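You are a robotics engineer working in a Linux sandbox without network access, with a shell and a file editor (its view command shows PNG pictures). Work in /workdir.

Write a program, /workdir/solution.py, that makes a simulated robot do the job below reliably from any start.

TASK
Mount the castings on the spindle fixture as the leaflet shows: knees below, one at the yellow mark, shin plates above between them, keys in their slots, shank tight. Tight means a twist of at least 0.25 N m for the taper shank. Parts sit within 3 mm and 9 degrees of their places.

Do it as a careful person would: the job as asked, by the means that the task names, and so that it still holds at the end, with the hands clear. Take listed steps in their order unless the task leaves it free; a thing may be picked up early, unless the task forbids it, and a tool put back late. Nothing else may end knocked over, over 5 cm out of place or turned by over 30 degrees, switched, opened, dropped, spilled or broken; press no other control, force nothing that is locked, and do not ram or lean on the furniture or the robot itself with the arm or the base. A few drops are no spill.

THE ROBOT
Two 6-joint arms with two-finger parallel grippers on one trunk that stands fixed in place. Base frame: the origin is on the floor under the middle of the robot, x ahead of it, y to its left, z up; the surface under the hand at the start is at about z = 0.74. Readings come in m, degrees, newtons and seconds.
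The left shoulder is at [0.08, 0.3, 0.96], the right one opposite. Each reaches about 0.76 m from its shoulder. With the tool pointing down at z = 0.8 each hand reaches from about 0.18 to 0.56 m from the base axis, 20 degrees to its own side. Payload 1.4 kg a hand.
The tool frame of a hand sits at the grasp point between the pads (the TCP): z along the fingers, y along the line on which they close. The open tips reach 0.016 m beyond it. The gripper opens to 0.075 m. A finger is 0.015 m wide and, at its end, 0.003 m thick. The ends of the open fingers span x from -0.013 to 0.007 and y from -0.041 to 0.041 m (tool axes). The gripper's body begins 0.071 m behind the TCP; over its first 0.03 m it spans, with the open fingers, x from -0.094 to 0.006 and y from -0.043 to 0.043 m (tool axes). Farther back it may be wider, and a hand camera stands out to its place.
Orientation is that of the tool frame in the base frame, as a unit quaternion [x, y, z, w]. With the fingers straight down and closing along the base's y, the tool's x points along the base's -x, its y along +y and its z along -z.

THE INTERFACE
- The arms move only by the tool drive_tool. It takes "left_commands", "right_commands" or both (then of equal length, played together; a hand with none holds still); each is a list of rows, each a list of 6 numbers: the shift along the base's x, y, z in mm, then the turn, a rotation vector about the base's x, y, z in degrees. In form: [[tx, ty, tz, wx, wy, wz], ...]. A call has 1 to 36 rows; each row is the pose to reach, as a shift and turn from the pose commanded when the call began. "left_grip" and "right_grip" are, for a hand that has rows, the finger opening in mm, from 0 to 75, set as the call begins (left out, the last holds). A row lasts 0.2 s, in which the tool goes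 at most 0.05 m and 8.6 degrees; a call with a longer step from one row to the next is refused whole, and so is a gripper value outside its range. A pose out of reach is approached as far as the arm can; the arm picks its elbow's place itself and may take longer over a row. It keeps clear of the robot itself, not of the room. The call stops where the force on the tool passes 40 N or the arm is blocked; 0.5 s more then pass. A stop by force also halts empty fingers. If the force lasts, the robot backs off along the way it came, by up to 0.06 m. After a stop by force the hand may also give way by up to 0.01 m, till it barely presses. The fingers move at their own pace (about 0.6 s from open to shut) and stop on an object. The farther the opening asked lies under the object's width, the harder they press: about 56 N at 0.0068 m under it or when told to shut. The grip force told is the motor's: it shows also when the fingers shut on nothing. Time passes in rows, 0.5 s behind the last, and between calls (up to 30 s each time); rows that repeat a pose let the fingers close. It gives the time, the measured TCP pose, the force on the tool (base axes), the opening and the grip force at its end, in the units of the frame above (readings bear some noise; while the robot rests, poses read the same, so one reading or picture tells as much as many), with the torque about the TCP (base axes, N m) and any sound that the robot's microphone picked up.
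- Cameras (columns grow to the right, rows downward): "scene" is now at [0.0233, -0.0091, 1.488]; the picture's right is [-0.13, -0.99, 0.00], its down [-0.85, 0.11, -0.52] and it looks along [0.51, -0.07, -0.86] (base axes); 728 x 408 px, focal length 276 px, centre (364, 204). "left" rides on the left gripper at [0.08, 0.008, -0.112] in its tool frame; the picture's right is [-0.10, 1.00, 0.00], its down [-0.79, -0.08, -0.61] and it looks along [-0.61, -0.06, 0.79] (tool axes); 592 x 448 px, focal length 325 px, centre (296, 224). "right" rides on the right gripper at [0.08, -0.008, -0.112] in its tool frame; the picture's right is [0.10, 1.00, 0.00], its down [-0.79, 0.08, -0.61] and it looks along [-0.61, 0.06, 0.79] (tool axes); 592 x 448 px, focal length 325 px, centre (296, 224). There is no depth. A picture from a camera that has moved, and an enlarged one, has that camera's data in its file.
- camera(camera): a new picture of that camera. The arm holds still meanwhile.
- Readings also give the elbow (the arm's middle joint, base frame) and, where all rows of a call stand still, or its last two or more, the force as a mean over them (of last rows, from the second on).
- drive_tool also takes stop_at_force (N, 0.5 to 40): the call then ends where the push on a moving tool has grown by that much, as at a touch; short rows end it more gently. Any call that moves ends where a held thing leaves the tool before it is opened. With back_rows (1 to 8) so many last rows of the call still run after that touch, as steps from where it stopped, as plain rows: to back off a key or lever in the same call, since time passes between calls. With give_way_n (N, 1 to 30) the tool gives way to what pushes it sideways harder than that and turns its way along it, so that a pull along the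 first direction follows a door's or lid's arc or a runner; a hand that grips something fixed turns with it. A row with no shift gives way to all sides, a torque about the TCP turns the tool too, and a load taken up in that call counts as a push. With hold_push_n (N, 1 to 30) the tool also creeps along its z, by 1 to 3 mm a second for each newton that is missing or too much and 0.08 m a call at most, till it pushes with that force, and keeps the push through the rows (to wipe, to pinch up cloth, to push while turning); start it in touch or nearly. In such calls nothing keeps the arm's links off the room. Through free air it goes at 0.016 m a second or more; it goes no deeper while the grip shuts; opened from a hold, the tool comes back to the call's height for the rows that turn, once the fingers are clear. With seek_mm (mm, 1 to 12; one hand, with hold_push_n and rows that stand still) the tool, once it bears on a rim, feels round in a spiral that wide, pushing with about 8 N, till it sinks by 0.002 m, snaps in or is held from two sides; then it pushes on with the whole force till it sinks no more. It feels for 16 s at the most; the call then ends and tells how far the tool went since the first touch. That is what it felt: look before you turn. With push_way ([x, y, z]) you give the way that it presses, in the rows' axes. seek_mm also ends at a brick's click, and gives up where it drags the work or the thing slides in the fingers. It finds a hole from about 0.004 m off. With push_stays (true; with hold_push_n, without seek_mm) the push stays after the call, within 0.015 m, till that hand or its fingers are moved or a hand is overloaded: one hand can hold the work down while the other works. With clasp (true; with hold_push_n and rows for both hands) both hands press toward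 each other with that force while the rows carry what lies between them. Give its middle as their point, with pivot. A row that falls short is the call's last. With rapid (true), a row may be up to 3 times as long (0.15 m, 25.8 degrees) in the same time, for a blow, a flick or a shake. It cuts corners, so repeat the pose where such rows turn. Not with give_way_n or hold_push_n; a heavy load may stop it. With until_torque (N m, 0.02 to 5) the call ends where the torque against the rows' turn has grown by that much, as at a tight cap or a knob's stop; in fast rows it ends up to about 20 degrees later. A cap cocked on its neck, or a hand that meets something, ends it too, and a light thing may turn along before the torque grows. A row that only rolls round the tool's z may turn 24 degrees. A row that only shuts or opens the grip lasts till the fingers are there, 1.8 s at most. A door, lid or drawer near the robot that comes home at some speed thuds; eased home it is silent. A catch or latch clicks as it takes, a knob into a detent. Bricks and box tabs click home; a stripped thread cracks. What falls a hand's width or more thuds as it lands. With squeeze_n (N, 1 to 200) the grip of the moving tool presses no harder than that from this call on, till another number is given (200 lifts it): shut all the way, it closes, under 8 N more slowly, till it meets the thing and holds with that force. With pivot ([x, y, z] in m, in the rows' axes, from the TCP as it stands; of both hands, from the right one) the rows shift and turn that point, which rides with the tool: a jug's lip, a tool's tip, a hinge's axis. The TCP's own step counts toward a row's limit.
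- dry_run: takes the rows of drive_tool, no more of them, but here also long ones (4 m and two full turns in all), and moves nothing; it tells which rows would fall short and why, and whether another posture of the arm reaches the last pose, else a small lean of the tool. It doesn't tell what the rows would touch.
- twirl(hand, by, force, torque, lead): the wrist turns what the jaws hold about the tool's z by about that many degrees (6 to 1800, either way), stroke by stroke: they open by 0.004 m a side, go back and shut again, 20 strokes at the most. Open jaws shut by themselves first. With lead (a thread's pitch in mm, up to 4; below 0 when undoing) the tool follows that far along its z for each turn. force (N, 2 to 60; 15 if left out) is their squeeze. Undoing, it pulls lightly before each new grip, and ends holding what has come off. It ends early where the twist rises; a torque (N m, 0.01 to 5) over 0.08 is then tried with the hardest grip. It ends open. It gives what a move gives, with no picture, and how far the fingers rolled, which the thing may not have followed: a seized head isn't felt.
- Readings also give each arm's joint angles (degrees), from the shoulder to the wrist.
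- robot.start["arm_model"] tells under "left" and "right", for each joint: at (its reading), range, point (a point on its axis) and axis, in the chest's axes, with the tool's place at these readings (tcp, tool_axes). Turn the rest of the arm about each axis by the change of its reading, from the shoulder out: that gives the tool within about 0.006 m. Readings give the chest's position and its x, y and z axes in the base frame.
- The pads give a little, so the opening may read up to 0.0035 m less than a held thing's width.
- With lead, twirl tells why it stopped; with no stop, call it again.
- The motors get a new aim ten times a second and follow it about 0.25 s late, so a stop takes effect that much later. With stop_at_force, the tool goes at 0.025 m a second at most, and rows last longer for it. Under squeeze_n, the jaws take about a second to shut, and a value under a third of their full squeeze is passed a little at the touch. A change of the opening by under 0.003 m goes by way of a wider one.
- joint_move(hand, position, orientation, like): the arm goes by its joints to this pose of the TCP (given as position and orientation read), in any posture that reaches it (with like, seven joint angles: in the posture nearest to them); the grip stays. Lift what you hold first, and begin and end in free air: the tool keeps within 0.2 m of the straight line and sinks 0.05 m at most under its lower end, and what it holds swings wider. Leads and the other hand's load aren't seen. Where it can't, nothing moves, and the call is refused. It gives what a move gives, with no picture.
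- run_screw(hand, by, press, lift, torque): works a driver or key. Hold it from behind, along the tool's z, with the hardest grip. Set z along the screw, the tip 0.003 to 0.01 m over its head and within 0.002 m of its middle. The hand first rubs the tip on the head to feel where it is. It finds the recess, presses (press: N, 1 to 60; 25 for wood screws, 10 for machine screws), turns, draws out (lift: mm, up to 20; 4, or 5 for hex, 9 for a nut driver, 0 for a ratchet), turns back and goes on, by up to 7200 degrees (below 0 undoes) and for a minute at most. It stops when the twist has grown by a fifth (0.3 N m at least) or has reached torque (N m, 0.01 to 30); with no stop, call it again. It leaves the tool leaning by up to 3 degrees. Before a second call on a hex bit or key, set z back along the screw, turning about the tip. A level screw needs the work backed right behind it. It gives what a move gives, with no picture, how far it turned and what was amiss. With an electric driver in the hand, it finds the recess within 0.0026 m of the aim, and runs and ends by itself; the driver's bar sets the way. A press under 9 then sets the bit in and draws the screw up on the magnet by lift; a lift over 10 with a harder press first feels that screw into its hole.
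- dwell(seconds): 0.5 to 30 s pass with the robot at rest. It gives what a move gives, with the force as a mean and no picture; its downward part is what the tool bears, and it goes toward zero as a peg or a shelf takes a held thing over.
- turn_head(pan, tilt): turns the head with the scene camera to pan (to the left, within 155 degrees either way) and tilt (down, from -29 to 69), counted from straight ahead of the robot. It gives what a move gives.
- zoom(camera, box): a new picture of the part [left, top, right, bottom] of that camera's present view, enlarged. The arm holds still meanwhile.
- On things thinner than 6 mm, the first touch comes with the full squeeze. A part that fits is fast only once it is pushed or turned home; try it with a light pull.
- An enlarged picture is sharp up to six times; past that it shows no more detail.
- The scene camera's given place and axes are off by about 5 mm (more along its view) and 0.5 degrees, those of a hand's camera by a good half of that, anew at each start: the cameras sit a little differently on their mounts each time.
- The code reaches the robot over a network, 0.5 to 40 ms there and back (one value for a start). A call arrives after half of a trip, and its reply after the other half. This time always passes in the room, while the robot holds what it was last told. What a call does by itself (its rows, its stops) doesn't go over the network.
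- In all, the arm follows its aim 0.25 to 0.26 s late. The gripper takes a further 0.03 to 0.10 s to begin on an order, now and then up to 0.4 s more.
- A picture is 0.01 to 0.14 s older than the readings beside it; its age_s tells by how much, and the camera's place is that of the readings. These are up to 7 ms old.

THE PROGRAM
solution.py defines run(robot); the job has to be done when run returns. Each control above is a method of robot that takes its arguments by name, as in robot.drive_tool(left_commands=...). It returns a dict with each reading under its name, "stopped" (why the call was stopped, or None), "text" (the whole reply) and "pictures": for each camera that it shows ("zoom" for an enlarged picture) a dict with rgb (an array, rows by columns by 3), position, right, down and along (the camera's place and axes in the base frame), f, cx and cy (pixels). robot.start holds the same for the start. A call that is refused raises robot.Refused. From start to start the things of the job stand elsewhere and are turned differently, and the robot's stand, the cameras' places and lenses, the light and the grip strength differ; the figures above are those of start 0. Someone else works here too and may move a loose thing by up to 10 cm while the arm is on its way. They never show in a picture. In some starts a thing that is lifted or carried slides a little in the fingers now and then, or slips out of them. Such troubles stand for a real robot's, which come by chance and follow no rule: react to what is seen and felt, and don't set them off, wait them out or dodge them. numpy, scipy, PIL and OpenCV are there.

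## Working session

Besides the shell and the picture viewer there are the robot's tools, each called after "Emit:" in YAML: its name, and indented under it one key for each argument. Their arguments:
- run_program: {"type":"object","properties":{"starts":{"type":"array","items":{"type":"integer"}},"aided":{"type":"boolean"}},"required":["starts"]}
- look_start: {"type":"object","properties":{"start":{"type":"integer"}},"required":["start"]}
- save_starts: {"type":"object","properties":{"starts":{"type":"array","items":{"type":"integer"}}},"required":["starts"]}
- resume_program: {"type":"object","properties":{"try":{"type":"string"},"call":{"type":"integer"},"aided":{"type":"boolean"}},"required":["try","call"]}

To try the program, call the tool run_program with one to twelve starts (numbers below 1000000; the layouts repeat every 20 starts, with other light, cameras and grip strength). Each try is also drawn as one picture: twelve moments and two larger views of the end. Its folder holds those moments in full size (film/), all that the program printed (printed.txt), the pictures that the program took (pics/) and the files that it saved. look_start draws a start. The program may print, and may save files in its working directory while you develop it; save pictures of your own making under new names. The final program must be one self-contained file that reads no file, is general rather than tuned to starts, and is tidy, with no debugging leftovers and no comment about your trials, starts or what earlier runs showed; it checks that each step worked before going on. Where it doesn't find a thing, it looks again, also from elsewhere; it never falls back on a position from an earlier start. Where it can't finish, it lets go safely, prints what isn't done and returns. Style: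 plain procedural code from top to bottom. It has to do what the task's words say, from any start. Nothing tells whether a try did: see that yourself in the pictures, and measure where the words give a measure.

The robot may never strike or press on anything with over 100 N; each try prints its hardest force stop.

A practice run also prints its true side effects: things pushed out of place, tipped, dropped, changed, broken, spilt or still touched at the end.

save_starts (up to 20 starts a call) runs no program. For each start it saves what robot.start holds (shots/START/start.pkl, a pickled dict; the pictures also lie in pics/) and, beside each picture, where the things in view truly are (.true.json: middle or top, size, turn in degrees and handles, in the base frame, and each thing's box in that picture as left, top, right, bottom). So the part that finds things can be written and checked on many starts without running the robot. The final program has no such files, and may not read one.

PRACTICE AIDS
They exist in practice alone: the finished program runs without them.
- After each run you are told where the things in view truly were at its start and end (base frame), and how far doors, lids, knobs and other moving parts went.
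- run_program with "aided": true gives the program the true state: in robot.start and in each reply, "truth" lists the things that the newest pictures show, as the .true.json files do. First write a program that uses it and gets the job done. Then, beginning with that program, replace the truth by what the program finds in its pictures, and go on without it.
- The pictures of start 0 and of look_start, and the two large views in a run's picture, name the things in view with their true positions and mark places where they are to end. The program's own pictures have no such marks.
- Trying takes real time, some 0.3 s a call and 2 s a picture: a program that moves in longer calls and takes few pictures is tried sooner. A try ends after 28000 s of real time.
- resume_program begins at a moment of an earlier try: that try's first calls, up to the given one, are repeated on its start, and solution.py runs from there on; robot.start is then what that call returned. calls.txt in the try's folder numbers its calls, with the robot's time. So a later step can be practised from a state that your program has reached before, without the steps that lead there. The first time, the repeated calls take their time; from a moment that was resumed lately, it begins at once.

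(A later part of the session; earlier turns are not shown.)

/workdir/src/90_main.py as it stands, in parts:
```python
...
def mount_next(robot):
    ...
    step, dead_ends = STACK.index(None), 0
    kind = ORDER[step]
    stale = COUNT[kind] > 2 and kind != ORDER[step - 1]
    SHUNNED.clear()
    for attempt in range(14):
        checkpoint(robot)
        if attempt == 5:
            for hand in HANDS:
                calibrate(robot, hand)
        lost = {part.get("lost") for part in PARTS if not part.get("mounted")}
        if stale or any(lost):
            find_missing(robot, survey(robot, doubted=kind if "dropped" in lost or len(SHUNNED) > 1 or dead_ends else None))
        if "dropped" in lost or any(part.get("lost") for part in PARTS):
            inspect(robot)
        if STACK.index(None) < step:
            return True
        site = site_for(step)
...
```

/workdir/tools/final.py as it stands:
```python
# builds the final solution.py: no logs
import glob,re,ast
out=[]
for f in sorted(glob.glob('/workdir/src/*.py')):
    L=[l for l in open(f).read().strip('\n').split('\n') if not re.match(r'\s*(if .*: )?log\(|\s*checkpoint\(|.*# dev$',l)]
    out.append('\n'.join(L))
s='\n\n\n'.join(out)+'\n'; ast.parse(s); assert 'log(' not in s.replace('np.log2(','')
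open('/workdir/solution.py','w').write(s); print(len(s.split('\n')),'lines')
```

Emit:
run_program:
  starts: [20012,200,202,205,213,215,216,204,207,208,210,203]
  aided: true

```text
start 20012: the program ran to its end; ended at 50 s after 23 calls; force stops 0; side effects: none; picture: runs/041_start20012/film.png
truly, at the start (base frame, m): star deck middle [0.532, -0.125, 0.752], turned -113.0 degrees; socket bush middle [0.385, 0.319, 0.757], turned 119.0 degrees; small knee casting middle [0.581, 0.459, 0.781], turned -96.0 degrees; socket bush middle [0.642, 0.078, 0.757], turned -65.0 degrees; small knee casting middle [0.585, 0.374, 0.781], turned -88.0 degrees; socket bush middle [0.332, 0.249, 0.757], turned -3.0 degrees; small knee casting middle [0.589, 0.288, 0.781], turned -80.0 degrees; star deck middle [0.502, -0.427, 0.752], turned -13.0 degrees; socket bush middle [0.321, 0.443, 0.757], turned 0.0 degrees; small shin plate middle [0.501, 0.455, 0.77], turned -96.0 degrees; socket bush middle [0.401, -0.044, 0.757], turned -160.0 degrees; small shin plate middle [0.487, 0.379, 0.77], turned 16.0 degrees; socket bush middle [0.336, 0.12, 0.757], turned 161.0 degrees; small shin plate middle [0.508, 0.285, 0.77], turned -80.0 degrees; spacer tube middle [0.597, 0.112, 0.772], turned 68.0 degrees; collar middle [0.37, -0.398, 0.751], turned -97.0 degrees
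truly, at the end (base frame, m): star deck middle [0.532, -0.125, 0.752], turned -113.0 degrees; socket bush middle [0.385, 0.319, 0.757], turned 119.0 degrees; small knee casting middle [0.581, 0.459, 0.781], turned -96.0 degrees; socket bush middle [0.642, 0.078, 0.757], turned -65.0 degrees; small knee casting middle [0.585, 0.374, 0.781], turned -88.0 degrees; socket bush middle [0.332, 0.249, 0.757], turned -3.0 degrees; small knee casting middle [0.589, 0.288, 0.781], turned -80.0 degrees; star deck middle [0.502, -0.427, 0.752], turned -13.0 degrees; socket bush middle [0.321, 0.443, 0.757], turned 0.0 degrees; small shin plate middle [0.501, 0.455, 0.77], turned -96.0 degrees; socket bush middle [0.401, -0.044, 0.757], turned -160.0 degrees; small shin plate middle [0.487, 0.379, 0.77], turned 16.0 degrees; socket bush middle [0.336, 0.12, 0.757], turned 161.0 degrees; small shin plate middle [0.508, 0.285, 0.77], turned -80.0 degrees; spacer tube middle [0.597, 0.112, 0.772], turned 68.0 degrees; collar middle [0.37, -0.398, 0.751], turned -97.0 degrees
stack 0

start 200: the program ran to its end; ended at 67 s after 32 calls; force stops 0; side effects: none; picture: runs/041_start200/film.png
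truly, at the start (base frame, m): star deck middle [0.568, -0.209, 0.752], turned -88.0 degrees; socket bush middle [0.307, -0.024, 0.757], turned -69.0 degrees; small knee casting middle [0.554, 0.277, 0.78], turned -33.0 degrees; socket bush middle [0.606, 0.016, 0.757], turned 54.0 degrees; small knee casting middle [0.592, 0.23, 0.781], turned -89.0 degrees; socket bush middle [0.393, -0.11, 0.757], turned 143.0 degrees; small knee casting middle [0.592, 0.144, 0.781], turned -83.0 degrees; star deck middle [0.624, -0.462, 0.752], turned 99.0 degrees; socket bush middle [0.434, 0.271, 0.757], turned -43.0 degrees; small shin plate middle [0.511, 0.314, 0.77], turned -99.0 degrees; socket bush middle [0.48, 0.055, 0.757], turned 52.0 degrees; small shin plate middle [0.511, 0.229, 0.77], turned -80.0 degrees; socket bush middle [0.395, -0.17, 0.757], turned 162.0 degrees; small shin plate middle [0.512, 0.144, 0.77], turned -83.0 degrees; spacer tube middle [0.317, -0.126, 0.772], turned -148.0 degrees; collar middle [0.423, -0.252, 0.751], turned -154.0 degrees
truly, at the end (base frame, m): star deck middle [0.568, -0.209, 0.752], turned -88.0 degrees; socket bush middle [0.307, -0.024, 0.757], turned -69.0 degrees; small knee casting middle [0.554, 0.277, 0.78], turned -33.0 degrees; socket bush middle [0.606, 0.016, 0.757], turned 54.0 degrees; small knee casting middle [0.592, 0.23, 0.781], turned -89.0 degrees; socket bush middle [0.393, -0.11, 0.757], turned 143.0 degrees; small knee casting middle [0.592, 0.144, 0.781], turned -83.0 degrees; star deck middle [0.624, -0.462, 0.752], turned 99.0 degrees; socket bush middle [0.434, 0.271, 0.757], turned -43.0 degrees; small shin plate middle [0.511, 0.314, 0.77], turned -99.0 degrees; socket bush middle [0.48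, 0.055, 0.757], turned 52.0 degrees; small shin plate middle [0.511, 0.229, 0.77], turned -80.0 degrees; socket bush middle [0.395, -0.17, 0.757], turned 162.0 degrees; small shin plate middle [0.512, 0.144, 0.77], turned -83.0 degrees; spacer tube middle [0.317, -0.126, 0.772], turned -148.0 degrees; collar middle [0.423, -0.252, 0.751], turned -154.0 degrees
stack 0

start 202: the program ran to its end; ended at 68 s after 32 calls; force stops 0; side effects: none; picture: runs/041_start202/film.png
truly, at the start (base frame, m): star deck middle [0.547, -0.297, 0.752], turned -31.0 degrees; socket bush middle [0.471, 0.176, 0.757], turned -132.0 degrees; small knee casting middle [0.637, 0.265, 0.781], turned -99.0 degrees; socket bush middle [0.364, -0.012, 0.757], turned 127.0 degrees; small knee casting middle [0.599, 0.193, 0.77], turned -69.0 degrees; socket bush middle [0.383, -0.22, 0.757], turned 99.0 degrees; small knee casting middle [0.637, 0.095, 0.781], turned -83.0 degrees; star deck middle [0.555, -0.504, 0.752], turned 3.0 degrees; socket bush middle [0.391, 0.198, 0.757], turned 155.0 degrees; small shin plate middle [0.557, 0.265, 0.77], turned -99.0 degrees; socket bush middle [0.759, 0.165, 0.757], turned -177.0 degrees; small shin plate middle [0.556, 0.179, 0.77], turned -80.0 degrees; socket bush middle [0.406, 0.255, 0.757], turned 101.0 degrees; small shin plate middle [0.557, 0.095, 0.77], turned -83.0 degrees; spacer tube middle [0.376, -0.118, 0.772], turned -50.0 degrees; rack flange middle [0.387, -0.394, 0.745], turned -29.0 degrees
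truly, at the end (base frame, m): star deck middle [0.547, -0.297, 0.752], turned -31.0 degrees; socket bush middle [0.471, 0.176, 0.757], turned -132.0 degrees; small knee casting middle [0.637, 0.265, 0.781], turned -99.0 degrees; socket bush middle [0.364, -0.012, 0.757], turned 127.0 degrees; small knee casting middle [0.599, 0.193, 0.77], turned -69.0 degrees; socket bush middle [0.383, -0.22, 0.757], turned 99.0 degrees; small knee casting middle [0.637, 0.095, 0.781], turned -83.0 degrees; star deck middle [0.555, -0.504, 0.752], turned 3.0 degrees; socket bush middle [0.391, 0.198, 0.757], turned 155.0 degrees; small shin plate middle [0.557, 0.265, 0.77], turned -99.0 degrees; socket bush middle [0.759, 0.165, 0.757], turned -177.0 degrees; small shin plate middle [0.556, 0.179, 0.77], turned -80.0 degrees; socket bush middle [0.406, 0.255, 0.757], turned 101.0 degrees; small shin plate middle [0.557, 0.095, 0.77], turned -83.0 degrees; spacer tube middle [0.376, -0.118, 0.772], turned -50.0 degrees; collar middle [0.404, -0.6, 0.751], turned -84.0 degrees
stack 0

start 205: the program ran to its end; ended at 67 s after 32 calls; force stops 0; side effects: none; picture: runs/041_start205/film.png
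truly, at the start (base frame, m): star deck middle [0.503, -0.275, 0.752], turned -23.0 degrees; socket bush middle [0.275, 0.339, 0.757], turned 156.0 degrees; small knee casting middle [0.575, 0.195, 0.781], turned -106.0 degrees; socket bush middle [0.348, -0.11, 0.757], turned -92.0 degrees; small knee casting middle [0.564, 0.11, 0.781], turned -98.0 degrees; socket bush middle [0.321, 0.083, 0.757], turned -122.0 degrees; small knee casting middle [0.455, 0.007, 0.781], turned -18.0 degrees; star deck middle [0.495, -0.459, 0.752], turned -180.0 degrees; socket bush middle [0.318, -0.052, 0.757], turned 11.0 degrees; small shin plate middle [0.495, 0.205, 0.77], turned -106.0 degrees; socket bush middle [0.373, 0.369, 0.757], turned 46.0 degrees; small shin plate middle [0.484, 0.12, 0.77], turned -98.0 degrees; socket bush middle [0.339, -0.166, 0.757], turned -129.0 degrees; small shin plate middle [0.474, 0.037, 0.77], turned -110.0 degrees; spacer tube middle [0.26, -0.167, 0.772], turned 139.0 degrees; rack flange middle [0.298, -0.412, 0.745], turned 96.0 degrees
truly, at the end (base frame, m): star deck middle [0.503, -0.275, 0.752], turned -23.0 degrees; socket bush middle [0.275, 0.339, 0.757], turned 156.0 degrees; small knee casting middle [0.575, 0.195, 0.781], turned -106.0 degrees; socket bush middle [0.348, -0.11, 0.757], turned -92.0 degrees; small knee casting middle [0.564, 0.11, 0.781], turned -98.0 degrees; socket bush middle [0.321, 0.083, 0.757], turned -122.0 degrees; small knee casting middle [0.455, 0.007, 0.781], turned -18.0 degrees; star deck middle [0.495, -0.459, 0.752], turned -180.0 degrees; socket bush middle [0.318, -0.052, 0.757], turned 11.0 degrees; small shin plate middle [0.495, 0.205, 0.77], turned -106.0 degrees; socket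 bush middle [0.373, 0.369, 0.757], turned 46.0 degrees; small shin plate middle [0.484, 0.12, 0.77], turned -98.0 degrees; socket bush middle [0.339, -0.166, 0.757], turned -129.0 degrees; small shin plate middle [0.474, 0.037, 0.77], turned -110.0 degrees; spacer tube middle [0.26, -0.167, 0.772], turned 139.0 degrees; collar middle [0.271, -0.553, 0.751], turned 99.0 degrees
stack 0

start 213: the program ran to its end; ended at 62 s after 32 calls; force stops 0; side effects: none; picture: runs/041_start213/film.png
truly, at the start (base frame, m): star deck middle [0.513, -0.16, 0.752], turned -109.0 degrees; socket bush middle [0.316, 0.141, 0.757], turned 10.0 degrees; small knee casting middle [0.583, 0.328, 0.78], turned 12.0 degrees; socket bush middle [0.402, 0.146, 0.757], turned 51.0 degrees; small knee casting middle [0.62, 0.273, 0.781], turned -76.0 degrees; socket bush middle [0.354, 0.026, 0.757], turned 0.0 degrees; small knee casting middle [0.614, 0.188, 0.781], turned -87.0 degrees; star deck middle [0.583, -0.485, 0.752], turned 70.0 degrees; socket bush middle [0.315, 0.202, 0.757], turned -117.0 degrees; small shin plate middle [0.547, 0.364, 0.77], turned -103.0 degrees; socket bush middle [0.539, 0.504, 0.757], turned -63.0 degrees; small shin plate middle [0.54, 0.279, 0.77], turned -95.0 degrees; socket bush middle [0.322, 0.403, 0.757], turned -123.0 degrees; small shin plate middle [0.534, 0.194, 0.77], turned -87.0 degrees; spacer tube middle [0.629, 0.027, 0.772], turned 49.0 degrees; collar middle [0.403, -0.344, 0.751], turned 9.0 degrees
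truly, at the end (base frame, m): star deck middle [0.513, -0.16, 0.752], turned -109.0 degrees; socket bush middle [0.316, 0.141, 0.757], turned 10.0 degrees; small knee casting middle [0.583, 0.328, 0.78], turned 12.0 degrees; socket bush middle [0.402, 0.146, 0.757], turned 51.0 degrees; small knee casting middle [0.62, 0.273, 0.781], turned -76.0 degrees; socket bush middle [0.354, 0.026, 0.757], turned 0.0 degrees; small knee casting middle [0.614, 0.188, 0.781], turned -87.0 degrees; star deck middle [0.583, -0.485, 0.752], turned 70.0 degrees; socket bush middle [0.315, 0.202, 0.757], turned -117.0 degrees; small shin plate middle [0.547, 0.364, 0.77], turned -103.0 degrees; socket bush middle [0.539, 0.504, 0.757], turned -63.0 degrees; small shin plate middle [0.54, 0.279, 0.77], turned -95.0 degrees; socket bush middle [0.322, 0.403, 0.757], turned -123.0 degrees; small shin plate middle [0.534, 0.194, 0.77], turned -87.0 degrees; spacer tube middle [0.629, 0.027, 0.772], turned 49.0 degrees; collar middle [0.403, -0.344, 0.751], turned 9.0 degrees
stack 0

start 215: the program ran to its end; ended at 65 s after 32 calls; force stops 0; side effects: none; picture: runs/041_start215/film.png
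truly, at the start (base frame, m): star deck middle [0.557, -0.183, 0.752], turned -143.0 degrees; socket bush middle [0.368, 0.171, 0.757], turned -1.0 degrees; small knee casting middle [0.594, 0.39, 0.781], turned -86.0 degrees; socket bush middle [0.327, 0.053, 0.757], turned 49.0 degrees; small knee casting middle [0.613, 0.307, 0.781], turned -78.0 degrees; socket bush middle [0.546, 0.127, 0.757], turned 93.0 degrees; small knee casting middle [0.765, 0.322, 0.759], turned 132.0 degrees; star deck middle [0.492, -0.466, 0.752], turned 42.0 degrees; socket bush middle [0.307, 0.208, 0.757], turned -76.0 degrees; small shin plate middle [0.516, 0.372, 0.77], turned -86.0 degrees; socket bush middle [0.431, 0.385, 0.757], turned 70.0 degrees; small shin plate middle [0.535, 0.289, 0.77], turned -78.0 degrees; socket bush middle [0.333, 0.258, 0.757], turned 6.0 degrees; small shin plate middle [0.554, 0.206, 0.77], turned -70.0 degrees; spacer tube middle [0.404, -0.132, 0.772], turned -113.0 degrees; collar middle [0.35, -0.066, 0.751], turned 76.0 degrees
truly, at the end (base frame, m): star deck middle [0.557, -0.183, 0.752], turned -143.0 degrees; socket bush middle [0.368, 0.171, 0.757], turned -1.0 degrees; small knee casting middle [0.594, 0.39, 0.781], turned -86.0 degrees; socket bush middle [0.327, 0.053, 0.757], turned 49.0 degrees; small knee casting middle [0.613, 0.307, 0.781], turned -78.0 degrees; socket bush middle [0.546, 0.127, 0.757], turned 93.0 degrees; small knee casting middle [0.765, 0.322, 0.759], turned 132.0 degrees; star deck middle [0.492, -0.466, 0.752], turned 42.0 degrees; socket bush middle [0.307, 0.208, 0.757], turned -76.0 degrees; small shin plate middle [0.516, 0.372, 0.77], turned -86.0 degrees; socket bush middle [0.431,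 0.385, 0.757], turned 70.0 degrees; small shin plate middle [0.535, 0.289, 0.77], turned -78.0 degrees; socket bush middle [0.333, 0.258, 0.757], turned 6.0 degrees; small shin plate middle [0.554, 0.206, 0.77], turned -70.0 degrees; spacer tube middle [0.404, -0.132, 0.772], turned -113.0 degrees; collar middle [0.35, -0.066, 0.751], turned 76.0 degrees
stack 0

start 216: the program ran to its end; ended at 71 s after 32 calls; force stops 0; side effects: none; picture: runs/041_start216/film.png
truly, at the start (base frame, m): star deck middle [0.536, -0.215, 0.752], turned -109.0 degrees; socket bush middle [0.747, 0.17, 0.757], turned 100.0 degrees; small knee casting middle [0.576, 0.292, 0.781], turned -97.0 degrees; socket bush middle [0.415, 0.246, 0.757], turned -137.0 degrees; small knee casting middle [0.579, 0.207, 0.781], turned -89.0 degrees; socket bush middle [0.371, 0.085, 0.757], turned 92.0 degrees; small knee casting middle [0.61, 0.081, 0.767], turned 171.0 degrees; star deck middle [0.58, -0.481, 0.752], turned -153.0 degrees; socket bush middle [0.425, 0.119, 0.757], turned 117.0 degrees; small shin plate middle [0.496, 0.289, 0.77], turned -97.0 degrees; socket bush middle [0.39, 0.036, 0.757], turned 6.0 degrees; small shin plate middle [0.498, 0.204, 0.77], turned -89.0 degrees; socket bush middle [0.373, 0.175, 0.757], turned -175.0 degrees; small shin plate middle [0.497, 0.095, 0.77], turned 39.0 degrees; spacer tube middle [0.381, -0.351, 0.772], turned 56.0 degrees; collar middle [0.343, -0.031, 0.751], turned 21.0 degrees
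truly, at the end (base frame, m): star deck middle [0.536, -0.215, 0.752], turned -109.0 degrees; socket bush middle [0.747, 0.17, 0.757], turned 100.0 degrees; small knee casting middle [0.576, 0.292, 0.781], turned -97.0 degrees; socket bush middle [0.415, 0.246, 0.757], turned -137.0 degrees; small knee casting middle [0.579, 0.207, 0.781], turned -89.0 degrees; socket bush middle [0.371, 0.085, 0.757], turned 92.0 degrees; small knee casting middle [0.61, 0.081, 0.767], turned 171.0 degrees; star deck middle [0.58, -0.481, 0.752], turned -153.0 degrees; socket bush middle [0.425, 0.119, 0.757], turned 117.0 degrees; small shin plate middle [0.496, 0.289, 0.77], turned -97.0 degrees; socket bush middle [0.39, 0.036, 0.757], turned 6.0 degrees; small shin plate middle [0.498, 0.204, 0.77], turned -89.0 degrees; socket bush middle [0.373, 0.175, 0.757], turned -175.0 degrees; small shin plate middle [0.497, 0.095, 0.77], turned 39.0 degrees; spacer tube middle [0.381, -0.351, 0.772], turned 56.0 degrees; collar middle [0.343, -0.031, 0.751], turned 21.0 degrees
stack 0

start 204: the program ran to its end; ended at 53 s after 23 calls; force stops 0; side effects: none; picture: runs/041_start204/film.png
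truly, at the start (base frame, m): star deck middle [0.561, -0.109, 0.752], turned 113.0 degrees; socket bush middle [0.338, 0.226, 0.757], turned 147.0 degrees; small knee casting middle [0.578, 0.501, 0.781], turned -103.0 degrees; socket bush middle [0.44, 0.251, 0.757], turned 64.0 degrees; socket bush middle [0.382, 0.057, 0.757], turned -53.0 degrees; small knee casting middle [0.566, 0.331, 0.781], turned -87.0 degrees; star deck middle [0.6, -0.381, 0.752], turned 38.0 degrees; socket bush middle [0.334, 0.357, 0.757], turned -37.0 degrees; small shin plate middle [0.498, 0.507, 0.77], turned -103.0 degrees; socket bush middle [0.315, 0.161, 0.757], turned -54.0 degrees; small shin plate middle [0.492, 0.422, 0.77], turned -95.0 degrees; socket bush middle [0.541, 0.249, 0.757], turned 48.0 degrees; small shin plate middle [0.486, 0.337, 0.77], turned -87.0 degrees; spacer tube middle [0.62, 0.184, 0.772], turned -144.0 degrees; collar middle [0.384, -0.208, 0.751], turned 81.0 degrees; rack flange middle [0.366, -0.318, 0.745], turned -103.0 degrees
truly, at the end (base frame, m): star deck middle [0.561, -0.109, 0.752], turned 113.0 degrees; socket bush middle [0.338, 0.226, 0.757], turned 147.0 degrees; small knee casting middle [0.578, 0.501, 0.781], turned -103.0 degrees; socket bush middle [0.44, 0.251, 0.757], turned 64.0 degrees; small knee casting middle [0.572, 0.416, 0.781], turned -95.0 degrees; socket bush middle [0.382, 0.057, 0.757], turned -53.0 degrees; small knee casting middle [0.566, 0.331, 0.781], turned -87.0 degrees; star deck middle [0.6, -0.381, 0.752], turned 38.0 degrees; socket bush middle [0.334, 0.357, 0.757], turned -37.0 degrees; small shin plate middle [0.498, 0.507, 0.77], turned -103.0 degrees; socket bush middle [0.315, 0.161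, 0.757], turned -54.0 degrees; small shin plate middle [0.492, 0.422, 0.77], turned -95.0 degrees; socket bush middle [0.541, 0.249, 0.757], turned 48.0 degrees; small shin plate middle [0.486, 0.337, 0.77], turned -87.0 degrees; spacer tube middle [0.62, 0.184, 0.772], turned -144.0 degrees; collar middle [0.384, -0.208, 0.751], turned 81.0 degrees
stack 0

start 207: the program ran to its end; ended at 52 s after 23 calls; force stops 0; side effects: none; picture: runs/041_start207/film.png
truly, at the start (base frame, m): star deck middle [0.651, -0.331, 0.752], turned -7.0 degrees; socket bush middle [0.357, 0.079, 0.757], turned -83.0 degrees; small knee casting middle [0.579, 0.268, 0.781], turned -95.0 degrees; socket bush middle [0.385, 0.162, 0.757], turned -157.0 degrees; small knee casting middle [0.585, 0.183, 0.781], turned -87.0 degrees; socket bush middle [0.435, -0.041, 0.757], turned -31.0 degrees; small knee casting middle [0.604, 0.108, 0.781], turned -38.0 degrees; star deck middle [0.622, -0.542, 0.752], turned -11.0 degrees; socket bush middle [0.416, 0.207, 0.757], turned -31.0 degrees; small shin plate middle [0.499, 0.263, 0.77], turned -95.0 degrees; socket bush middle [0.414, -0.142, 0.757], turned 176.0 degrees; small shin plate middle [0.505, 0.178, 0.77], turned -87.0 degrees; socket bush middle [0.38, -0.103, 0.757], turned -26.0 degrees; small shin plate middle [0.526, 0.073, 0.77], turned 95.0 degrees; spacer tube middle [0.499, -0.045, 0.772], turned 24.0 degrees; collar middle [0.472, -0.521, 0.751], turned -20.0 degrees
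truly, at the end (base frame, m): star deck middle [0.651, -0.331, 0.752], turned -7.0 degrees; socket bush middle [0.357, 0.079, 0.757], turned -83.0 degrees; small knee casting middle [0.579, 0.268, 0.781], turned -95.0 degrees; socket bush middle [0.385, 0.162, 0.757], turned -157.0 degrees; small knee casting middle [0.585, 0.183, 0.781], turned -87.0 degrees; socket bush middle [0.435, -0.041, 0.757], turned -31.0 degrees; small knee casting middle [0.604, 0.108, 0.781], turned -38.0 degrees; star deck middle [0.622, -0.542, 0.752], turned -11.0 degrees; socket bush middle [0.416, 0.207, 0.757], turned -31.0 degrees; small shin plate middle [0.499, 0.263, 0.77], turned -95.0 degrees; socket bush middle [0.414, -0.142, 0.757], turned 176.0 degrees; small shin plate middle [0.505, 0.178, 0.77], turned -87.0 degrees; socket bush middle [0.38, -0.103, 0.757], turned -26.0 degrees; small shin plate middle [0.526, 0.073, 0.77], turned 95.0 degrees; spacer tube middle [0.499, -0.045, 0.772], turned 24.0 degrees; collar middle [0.472, -0.521, 0.751], turned -20.0 degrees
stack 0

start 208: the program ran to its end; ended at 112 s after 42 calls; force stops 0; side effects: none; picture: runs/041_start208/film.png
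truly, at the start (base frame, m): star deck middle [0.551, -0.25, 0.752], turned -101.0 degrees; socket bush middle [0.354, 0.388, 0.757], turned 38.0 degrees; small knee casting middle [0.564, 0.357, 0.781], turned -109.0 degrees; socket bush middle [0.371, 0.034, 0.757], turned 34.0 degrees; small knee casting middle [0.549, 0.273, 0.781], turned -101.0 degrees; socket bush middle [0.638, -0.015, 0.757], turned -110.0 degrees; small knee casting middle [0.534, 0.189, 0.781], turned -93.0 degrees; star deck middle [0.416, -0.455, 0.752], turned 174.0 degrees; socket bush middle [0.428, 0.497, 0.757], turned -18.0 degrees; small shin plate middle [0.465, 0.361, 0.77], turned 158.0 degrees; socket bush middle [0.307, 0.085, 0.757], turned 121.0 degrees; small shin plate middle [0.47, 0.287, 0.77], turned -101.0 degrees; socket bush middle [0.615, 0.081, 0.757], turned -121.0 degrees; small shin plate middle [0.455, 0.203, 0.77], turned -93.0 degrees; spacer tube middle [0.585, -0.1, 0.772], turned 176.0 degrees; collar middle [0.378, -0.11, 0.751], turned 155.0 degrees
truly, at the end (base frame, m): star deck middle [0.551, -0.25, 0.752], turned -101.0 degrees; socket bush middle [0.354, 0.388, 0.757], turned 38.0 degrees; small knee casting middle [0.564, 0.357, 0.781], turned -109.0 degrees; socket bush middle [0.371, 0.034, 0.757], turned 34.0 degrees; small knee casting middle [0.549, 0.273, 0.781], turned -101.0 degrees; socket bush middle [0.638, -0.015, 0.757], turned -110.0 degrees; small knee casting middle [0.534, 0.189, 0.781], turned -93.0 degrees; star deck middle [0.416, -0.455, 0.752], turned 174.0 degrees; socket bush middle [0.428, 0.497, 0.757], turned -18.0 degrees; small shin plate middle [0.465, 0.361, 0.77], turned 158.0 degrees; socket bush middle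 [0.307, 0.085, 0.757], turned 121.0 degrees; small shin plate middle [0.47, 0.287, 0.77], turned -101.0 degrees; socket bush middle [0.615, 0.081, 0.757], turned -121.0 degrees; small shin plate middle [0.455, 0.203, 0.77], turned -93.0 degrees; spacer tube middle [0.585, -0.1, 0.772], turned 176.0 degrees; collar middle [0.378, -0.11, 0.751], turned 155.0 degrees
stack 0

start 210: the program ran to its end; ended at 50 s after 23 calls; force stops 0; side effects: none; picture: runs/041_start210/film.png
truly, at the start (base frame, m): star deck middle [0.475, -0.261, 0.752], turned -123.0 degrees; socket bush middle [0.336, -0.024, 0.757], turned 10.0 degrees; small knee casting middle [0.615, 0.235, 0.781], turned -104.0 degrees; socket bush middle [0.383, 0.265, 0.757], turned -61.0 degrees; small knee casting middle [0.608, 0.15, 0.781], turned -96.0 degrees; socket bush middle [0.648, -0.015, 0.757], turned 65.0 degrees; small knee casting middle [0.601, 0.065, 0.781], turned -88.0 degrees; star deck middle [0.486, -0.491, 0.752], turned 70.0 degrees; socket bush middle [0.431, 0.374, 0.757], turned -130.0 degrees; small shin plate middle [0.535, 0.241, 0.77], turned -104.0 degrees; socket bush middle [0.409, 0.143, 0.757], turned 178.0 degrees; small shin plate middle [0.528, 0.156, 0.77], turned -96.0 degrees; socket bush middle [0.386, -0.04, 0.757], turned -35.0 degrees; small shin plate middle [0.521, 0.071, 0.77], turned -88.0 degrees; spacer tube middle [0.299, -0.2, 0.772], turned -88.0 degrees; collar middle [0.31, -0.356, 0.751], turned -126.0 degrees
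truly, at the end (base frame, m): star deck middle [0.475, -0.261, 0.752], turned -123.0 degrees; socket bush middle [0.336, -0.024, 0.757], turned 10.0 degrees; small knee casting middle [0.615, 0.235, 0.781], turned -104.0 degrees; socket bush middle [0.383, 0.265, 0.757], turned -61.0 degrees; small knee casting middle [0.608, 0.15, 0.781], turned -96.0 degrees; socket bush middle [0.648, -0.015, 0.757], turned 65.0 degrees; small knee casting middle [0.601, 0.065, 0.781], turned -88.0 degrees; star deck middle [0.486, -0.491, 0.752], turned 70.0 degrees; socket bush middle [0.431, 0.374, 0.757], turned -130.0 degrees; small shin plate middle [0.535, 0.241, 0.77], turned -104.0 degrees; socket bush middle [0.409, 0.143, 0.757], turned 178.0 degrees; small shin plate middle [0.528, 0.156, 0.77], turned -96.0 degrees; socket bush middle [0.386, -0.04, 0.757], turned -35.0 degrees; small shin plate middle [0.521, 0.071, 0.77], turned -88.0 degrees; spacer tube middle [0.299, -0.2, 0.772], turned -88.0 degrees; collar middle [0.31, -0.356, 0.751], turned -126.0 degrees
stack 0

start 203: the program ran to its end; ended at 49 s after 23 calls; force stops 0; side effects: none; picture: runs/041_start203/film.png
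truly, at the start (base frame, m): star deck middle [0.524, -0.187, 0.752], turned 2.0 degrees; socket bush middle [0.313, 0.105, 0.757], turned 24.0 degrees; small knee casting middle [0.585, 0.395, 0.781], turned -99.0 degrees; socket bush middle [0.736, 0.272, 0.757], turned -166.0 degrees; small knee casting middle [0.585, 0.31, 0.781], turned -91.0 degrees; socket bush middle [0.601, 0.038, 0.757], turned 180.0 degrees; small knee casting middle [0.586, 0.225, 0.781], turned -83.0 degrees; star deck middle [0.6, -0.405, 0.752], turned -146.0 degrees; socket bush middle [0.353, 0.15, 0.757], turned 164.0 degrees; small shin plate middle [0.504, 0.394, 0.77], turned -99.0 degrees; socket bush middle [0.338, 0.03, 0.757], turned -114.0 degrees; small shin plate middle [0.505, 0.309, 0.77], turned -91.0 degrees; socket bush middle [0.333, -0.018, 0.757], turned -84.0 degrees; small shin plate middle [0.493, 0.2, 0.77], turned -153.0 degrees; spacer tube middle [0.652, -0.25, 0.772], turned 131.0 degrees; collar middle [0.377, -0.12, 0.751], turned 34.0 degrees
truly, at the end (base frame, m): star deck middle [0.524, -0.187, 0.752], turned 2.0 degrees; socket bush middle [0.313, 0.105, 0.757], turned 24.0 degrees; small knee casting middle [0.585, 0.395, 0.781], turned -99.0 degrees; socket bush middle [0.736, 0.272, 0.757], turned -166.0 degrees; small knee casting middle [0.585, 0.31, 0.781], turned -91.0 degrees; socket bush middle [0.601, 0.038, 0.757], turned 180.0 degrees; small knee casting middle [0.586, 0.225, 0.781], turned -83.0 degrees; star deck middle [0.6, -0.405, 0.752], turned -146.0 degrees; socket bush middle [0.353, 0.15, 0.757], turned 164.0 degrees; small shin plate middle [0.504, 0.394, 0.77], turned -99.0 degrees; socket bush middle [0.338, 0.03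, 0.757], turned -114.0 degrees; small shin plate middle [0.505, 0.309, 0.77], turned -91.0 degrees; socket bush middle [0.333, -0.018, 0.757], turned -84.0 degrees; small shin plate middle [0.493, 0.2, 0.77], turned -153.0 degrees; spacer tube middle [0.652, -0.25, 0.772], turned 131.0 degrees; collar middle [0.377, -0.12, 0.751], turned 34.0 degrees
stack 0
```

```bash
cd /workdir && for d in runs/041_*; do echo "$(basename $d) $(grep -E 'mount|survey|calibrate|hunt|!!' $d/log.txt | cut -d' ' -f3- | sed -e 's/left/l/;s/right/r/;s/calibrate/cal/;s/ #[0-9]*//' | tr '\n' ';' | cut -c1-420)"; done; grep -v travel runs/041_start208/log.txt | cut -c1-150 | head -50
```

```text
041_start200 mount l 0.65 [ 1.8 -1.8 -1. ];mount r 0.65 [0.1 0.6 0.1];survey [('knee', 1)];cal l 19.36 3.59 2.01;cal r 11.96 3.42 2.68;NOTE hunt knee [548.3 289.8 773. ] 0.59 [559.4 288.9 780.4] -0.86;
041_start20012 mount l 0.68 [ 1.4 -0.4 -0.5];mount r 0.62 [ 0.2 -1. -0. ];survey [];cal l 7.87 1.6 1.59;cal r 13.14 2.05 1.7;
041_start202 mount l 0.63 [-2.7 -1.9 3.6];mount r 0.66 [1.4 1.7 2.4];survey [('knee', 1)];cal l 12.49 4.25 1.79;cal r 3.14 2.36 3.75;NOTE hunt knee [605.2 214.6 773. ] 0.66 [598.8 204.7 771.1] 0.22;
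041_start203 mount l 0.66 [-2.7 0.3 1.3];mount r 0.66 [ 1.5 -1.6 -1.8];survey [];cal l 11.77 2.08 1.85;cal r 15.99 2.15 1.33;
041_start204 mount l 0.67 [-2.9 0.7 0.9];mount r 0.61 [-0.1 1. 6.1];survey [];cal l 15.46 2.42 2.18;cal r 2.51 5.19 5.14;
041_start205 mount l 0.61 [1.7 2.1 0.1];mount r 0.66 [ 0.5 1.1 -0.6];survey [('knee', 1)];cal l 11.98 4.54 2.07;cal r 5.4 1.73 3.15;NOTE hunt knee [435.3 20.5 773. ] 0.63 [460. 10.7 781. ] -0.96;
041_start207 mount l 0.68 [-0.1 -0.2 -5.8];mount r 0.63 [1.4 0.9 1. ];survey [];cal l 16.34 3.65 2.11;cal r 4.93 2.91 3.62;
041_start208 mount l 0.64 [-2.1 -1.9 0.9];mount r 0.68 [ 4.8 -2.6 -3.8];survey [('bush', 1)];cal l 7.09 1.15 0.92;cal r 5.78 4.14 4.08;NOTE hunt bush [438.2 355.6 757. ] 0.18 [453.8 366.7 788.8] -0.45;NOTE hunt bush [620.5 -10.8 757. ] 0.7 [638.4 -11.9 756.8] 1.0;
041_start210 mount l 0.68 [ 2.9 -0.9 -3.3];mount r 0.67 [-2.5 2.8 2.2];survey [];cal l 10.18 2.27 1.51;cal r 9.99 3.57 2.26;
041_start213 mount l 0.66 [ 3.5 1.8 -0.6];mount r 0.64 [ 1.4 1.8 -1.2];survey [('knee', 1)];cal l 14.11 2.55 2.6;cal r 16.48 2.23 3.01;NOTE hunt knee [608.1 331.5 773. ] 0.61 [593.1 338.1 780.6] -0.86;
041_start215 mount l 0.63 [ 2.8 -1.1 0.6];mount r 0.64 [ 1.8 -1.4 -2.6];survey [('knee', 1)];cal l 10.79 3.09 2.1;cal r 11.95 2.47 2.69;NOTE hunt knee [734.5 295.7 773. ] 0.54 [775.8 319.3 757.6] 0.46;
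041_start216 mount l 0.66 [0.3 1. 0.7];mount r 0.62 [ 2.1 -0.3 2.2];survey [('knee', 1)];cal l 8.64 4.76 2.18;cal r 9.23 3.16 1.77;NOTE hunt knee [585.4 77. 773. ] 0.59 [614.6 77.9 766.7] 0.53;
0 0 mount left 0.64 [-2.1 -1.9 0.9]
0 0 mount right 0.68 [ 4.8 -2.6 -3.8]
9 8 survey [('bush', 1)] #1
11 29 bearings left 0.74 [ 5. -12.2 7.5] [-1.8 -0.5 1.2] reach 135.18 1000
11 29 bearings left 0.67 [-0.1 -1. -2.4] [ 0.1 -0.2 -0.1] reach 144.82 1000
13 31 bearings left 0.7 [ 0.2 -2.1 1.9] [-0.5 0.2 -0.2] reach 21.61 1000
13 31 bearings left 0.71 [ 0.8 0.1 -0.8] [ 0.1 -0.1 0.2] reach 23.53 1000
15 33 bearings left 0.69 [-1.1 1.6 1.6] [-0.1 0.3 -0. ] reach 15.66 1000
15 33 bearings left 0.64 [ 1. -1. -2.2] [ 0.2 -0.1 -0. ] reach 18.83 1000
15 33 calibrate left 7.09 1.15 0.92
18 43 bearings right 0.77 [-9. -5.6 -9.5] [-1. 2.3 0.5] reach 135.24 1000
18 43 bearings right 0.64 [ 1. 0.3 -1.8] [-0.4 -0.2 -0.2] reach 143.97 1000
20 46 bearings right 0.73 [ 2.9 -3.4 -0. ] [0. 0.2 0.1] reach 19.54 1000
20 46 bearings right 0.68 [ 1.7 0.2 -1.8] [-0.1 -0.3 -0.3] reach 22.14 1000
22 48 bearings right 0.71 [ 3.4 -2. 3.3] [ 0.2 0. -0.2] reach 17.23 1000
22 48 bearings right 0.62 [ 1.5 1.1 -2.7] [-0.2 -0.1 -0.1] reach 19.41 1000
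22 48 calibrate right 5.78 4.14 4.08
23 52 watch left 2.04 8.38
25 56 bearings left 0.56 [-2.9 -2.5 -0.4] [ 0.1 0.2 -0.3] reach 16.69 990
26 56 watch left 1.96 5.31
28 62 bearings left 0.64 [-1.3 0.8 0.6] [ 0. -0.4 0.2] reach 14.08 1000
29 62 watch left 2.01 5.31
31 66 bearings left 0.67 [-0. 0.2 -0.7] [0. 0. 0.] reach 8.64 1000
32 66 way round bush -140.58 -156.76
32 66 NOTE hunt bush [438.2 355.6 757. ] 0.18 [453.8 366.7 788.8] -0.45 #2
33 99 watch right 2.6 9.87
35 104 bearings right 0.57 [-1.4 -0.1 -0.8] [-0.1 0. -0. ] reach 12.31 1000
36 104 watch right 3.44 5.57
38 109 bearings right 0.64 [-0.3 1.5 0.5] [0.5 0.5 0.2] reach 16.09 1000
39 109 watch right 3.88 6.05
41 112 bearings right 0.67 [1.4 0.7 0.6] [-0. 0. -0.1] reach 11.45 1000
42 112 NOTE way round bush 234.74 286.28
42 112 NOTE hunt bush [620.5 -10.8 757. ] 0.7 [638.4 -11.9 756.8] 1.0 #3
42 112 measure bush 0.6 [0. 0. 0.] [ 0. -0. -0.] #4
42 112 checkpoint
42 112 END 0 real 225.72 cpu 74.82
```

```bash
cd /workdir && python3 tools/final.py && python3 tmp/lint.py | grep -v shadows | head -4; rm -rf tmp/src_042; cp -r src tmp/src_042; cp solution.py tmp/final_042.py; diff tmp/final_040.py solution.py
```

```text
2060 lines
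unused top ['run']
156 4
699c699
<     sunk = apply(part["T"], SHAPES[part["kind"]]["corners"])[:, 2].min() < TABLE - 8
---
>     sunk = part["kind"] != "fixture" and apply(part["T"], SHAPES[part["kind"]]["corners"])[:, 2].min() < TABLE - 8
736c736
<             doubt = spread(5, 1, 0.2, 10) if T[2, 2] > 0.99 and len(views) == 1 else spread(5, 5, 12, 12)
---
>             doubt = spread(5, 8 if kind == "fixture" else 1, 0.2, 10) if T[2, 2] > 0.99 and len(views) == 1 else spread(5, 5, 12, 12)
```

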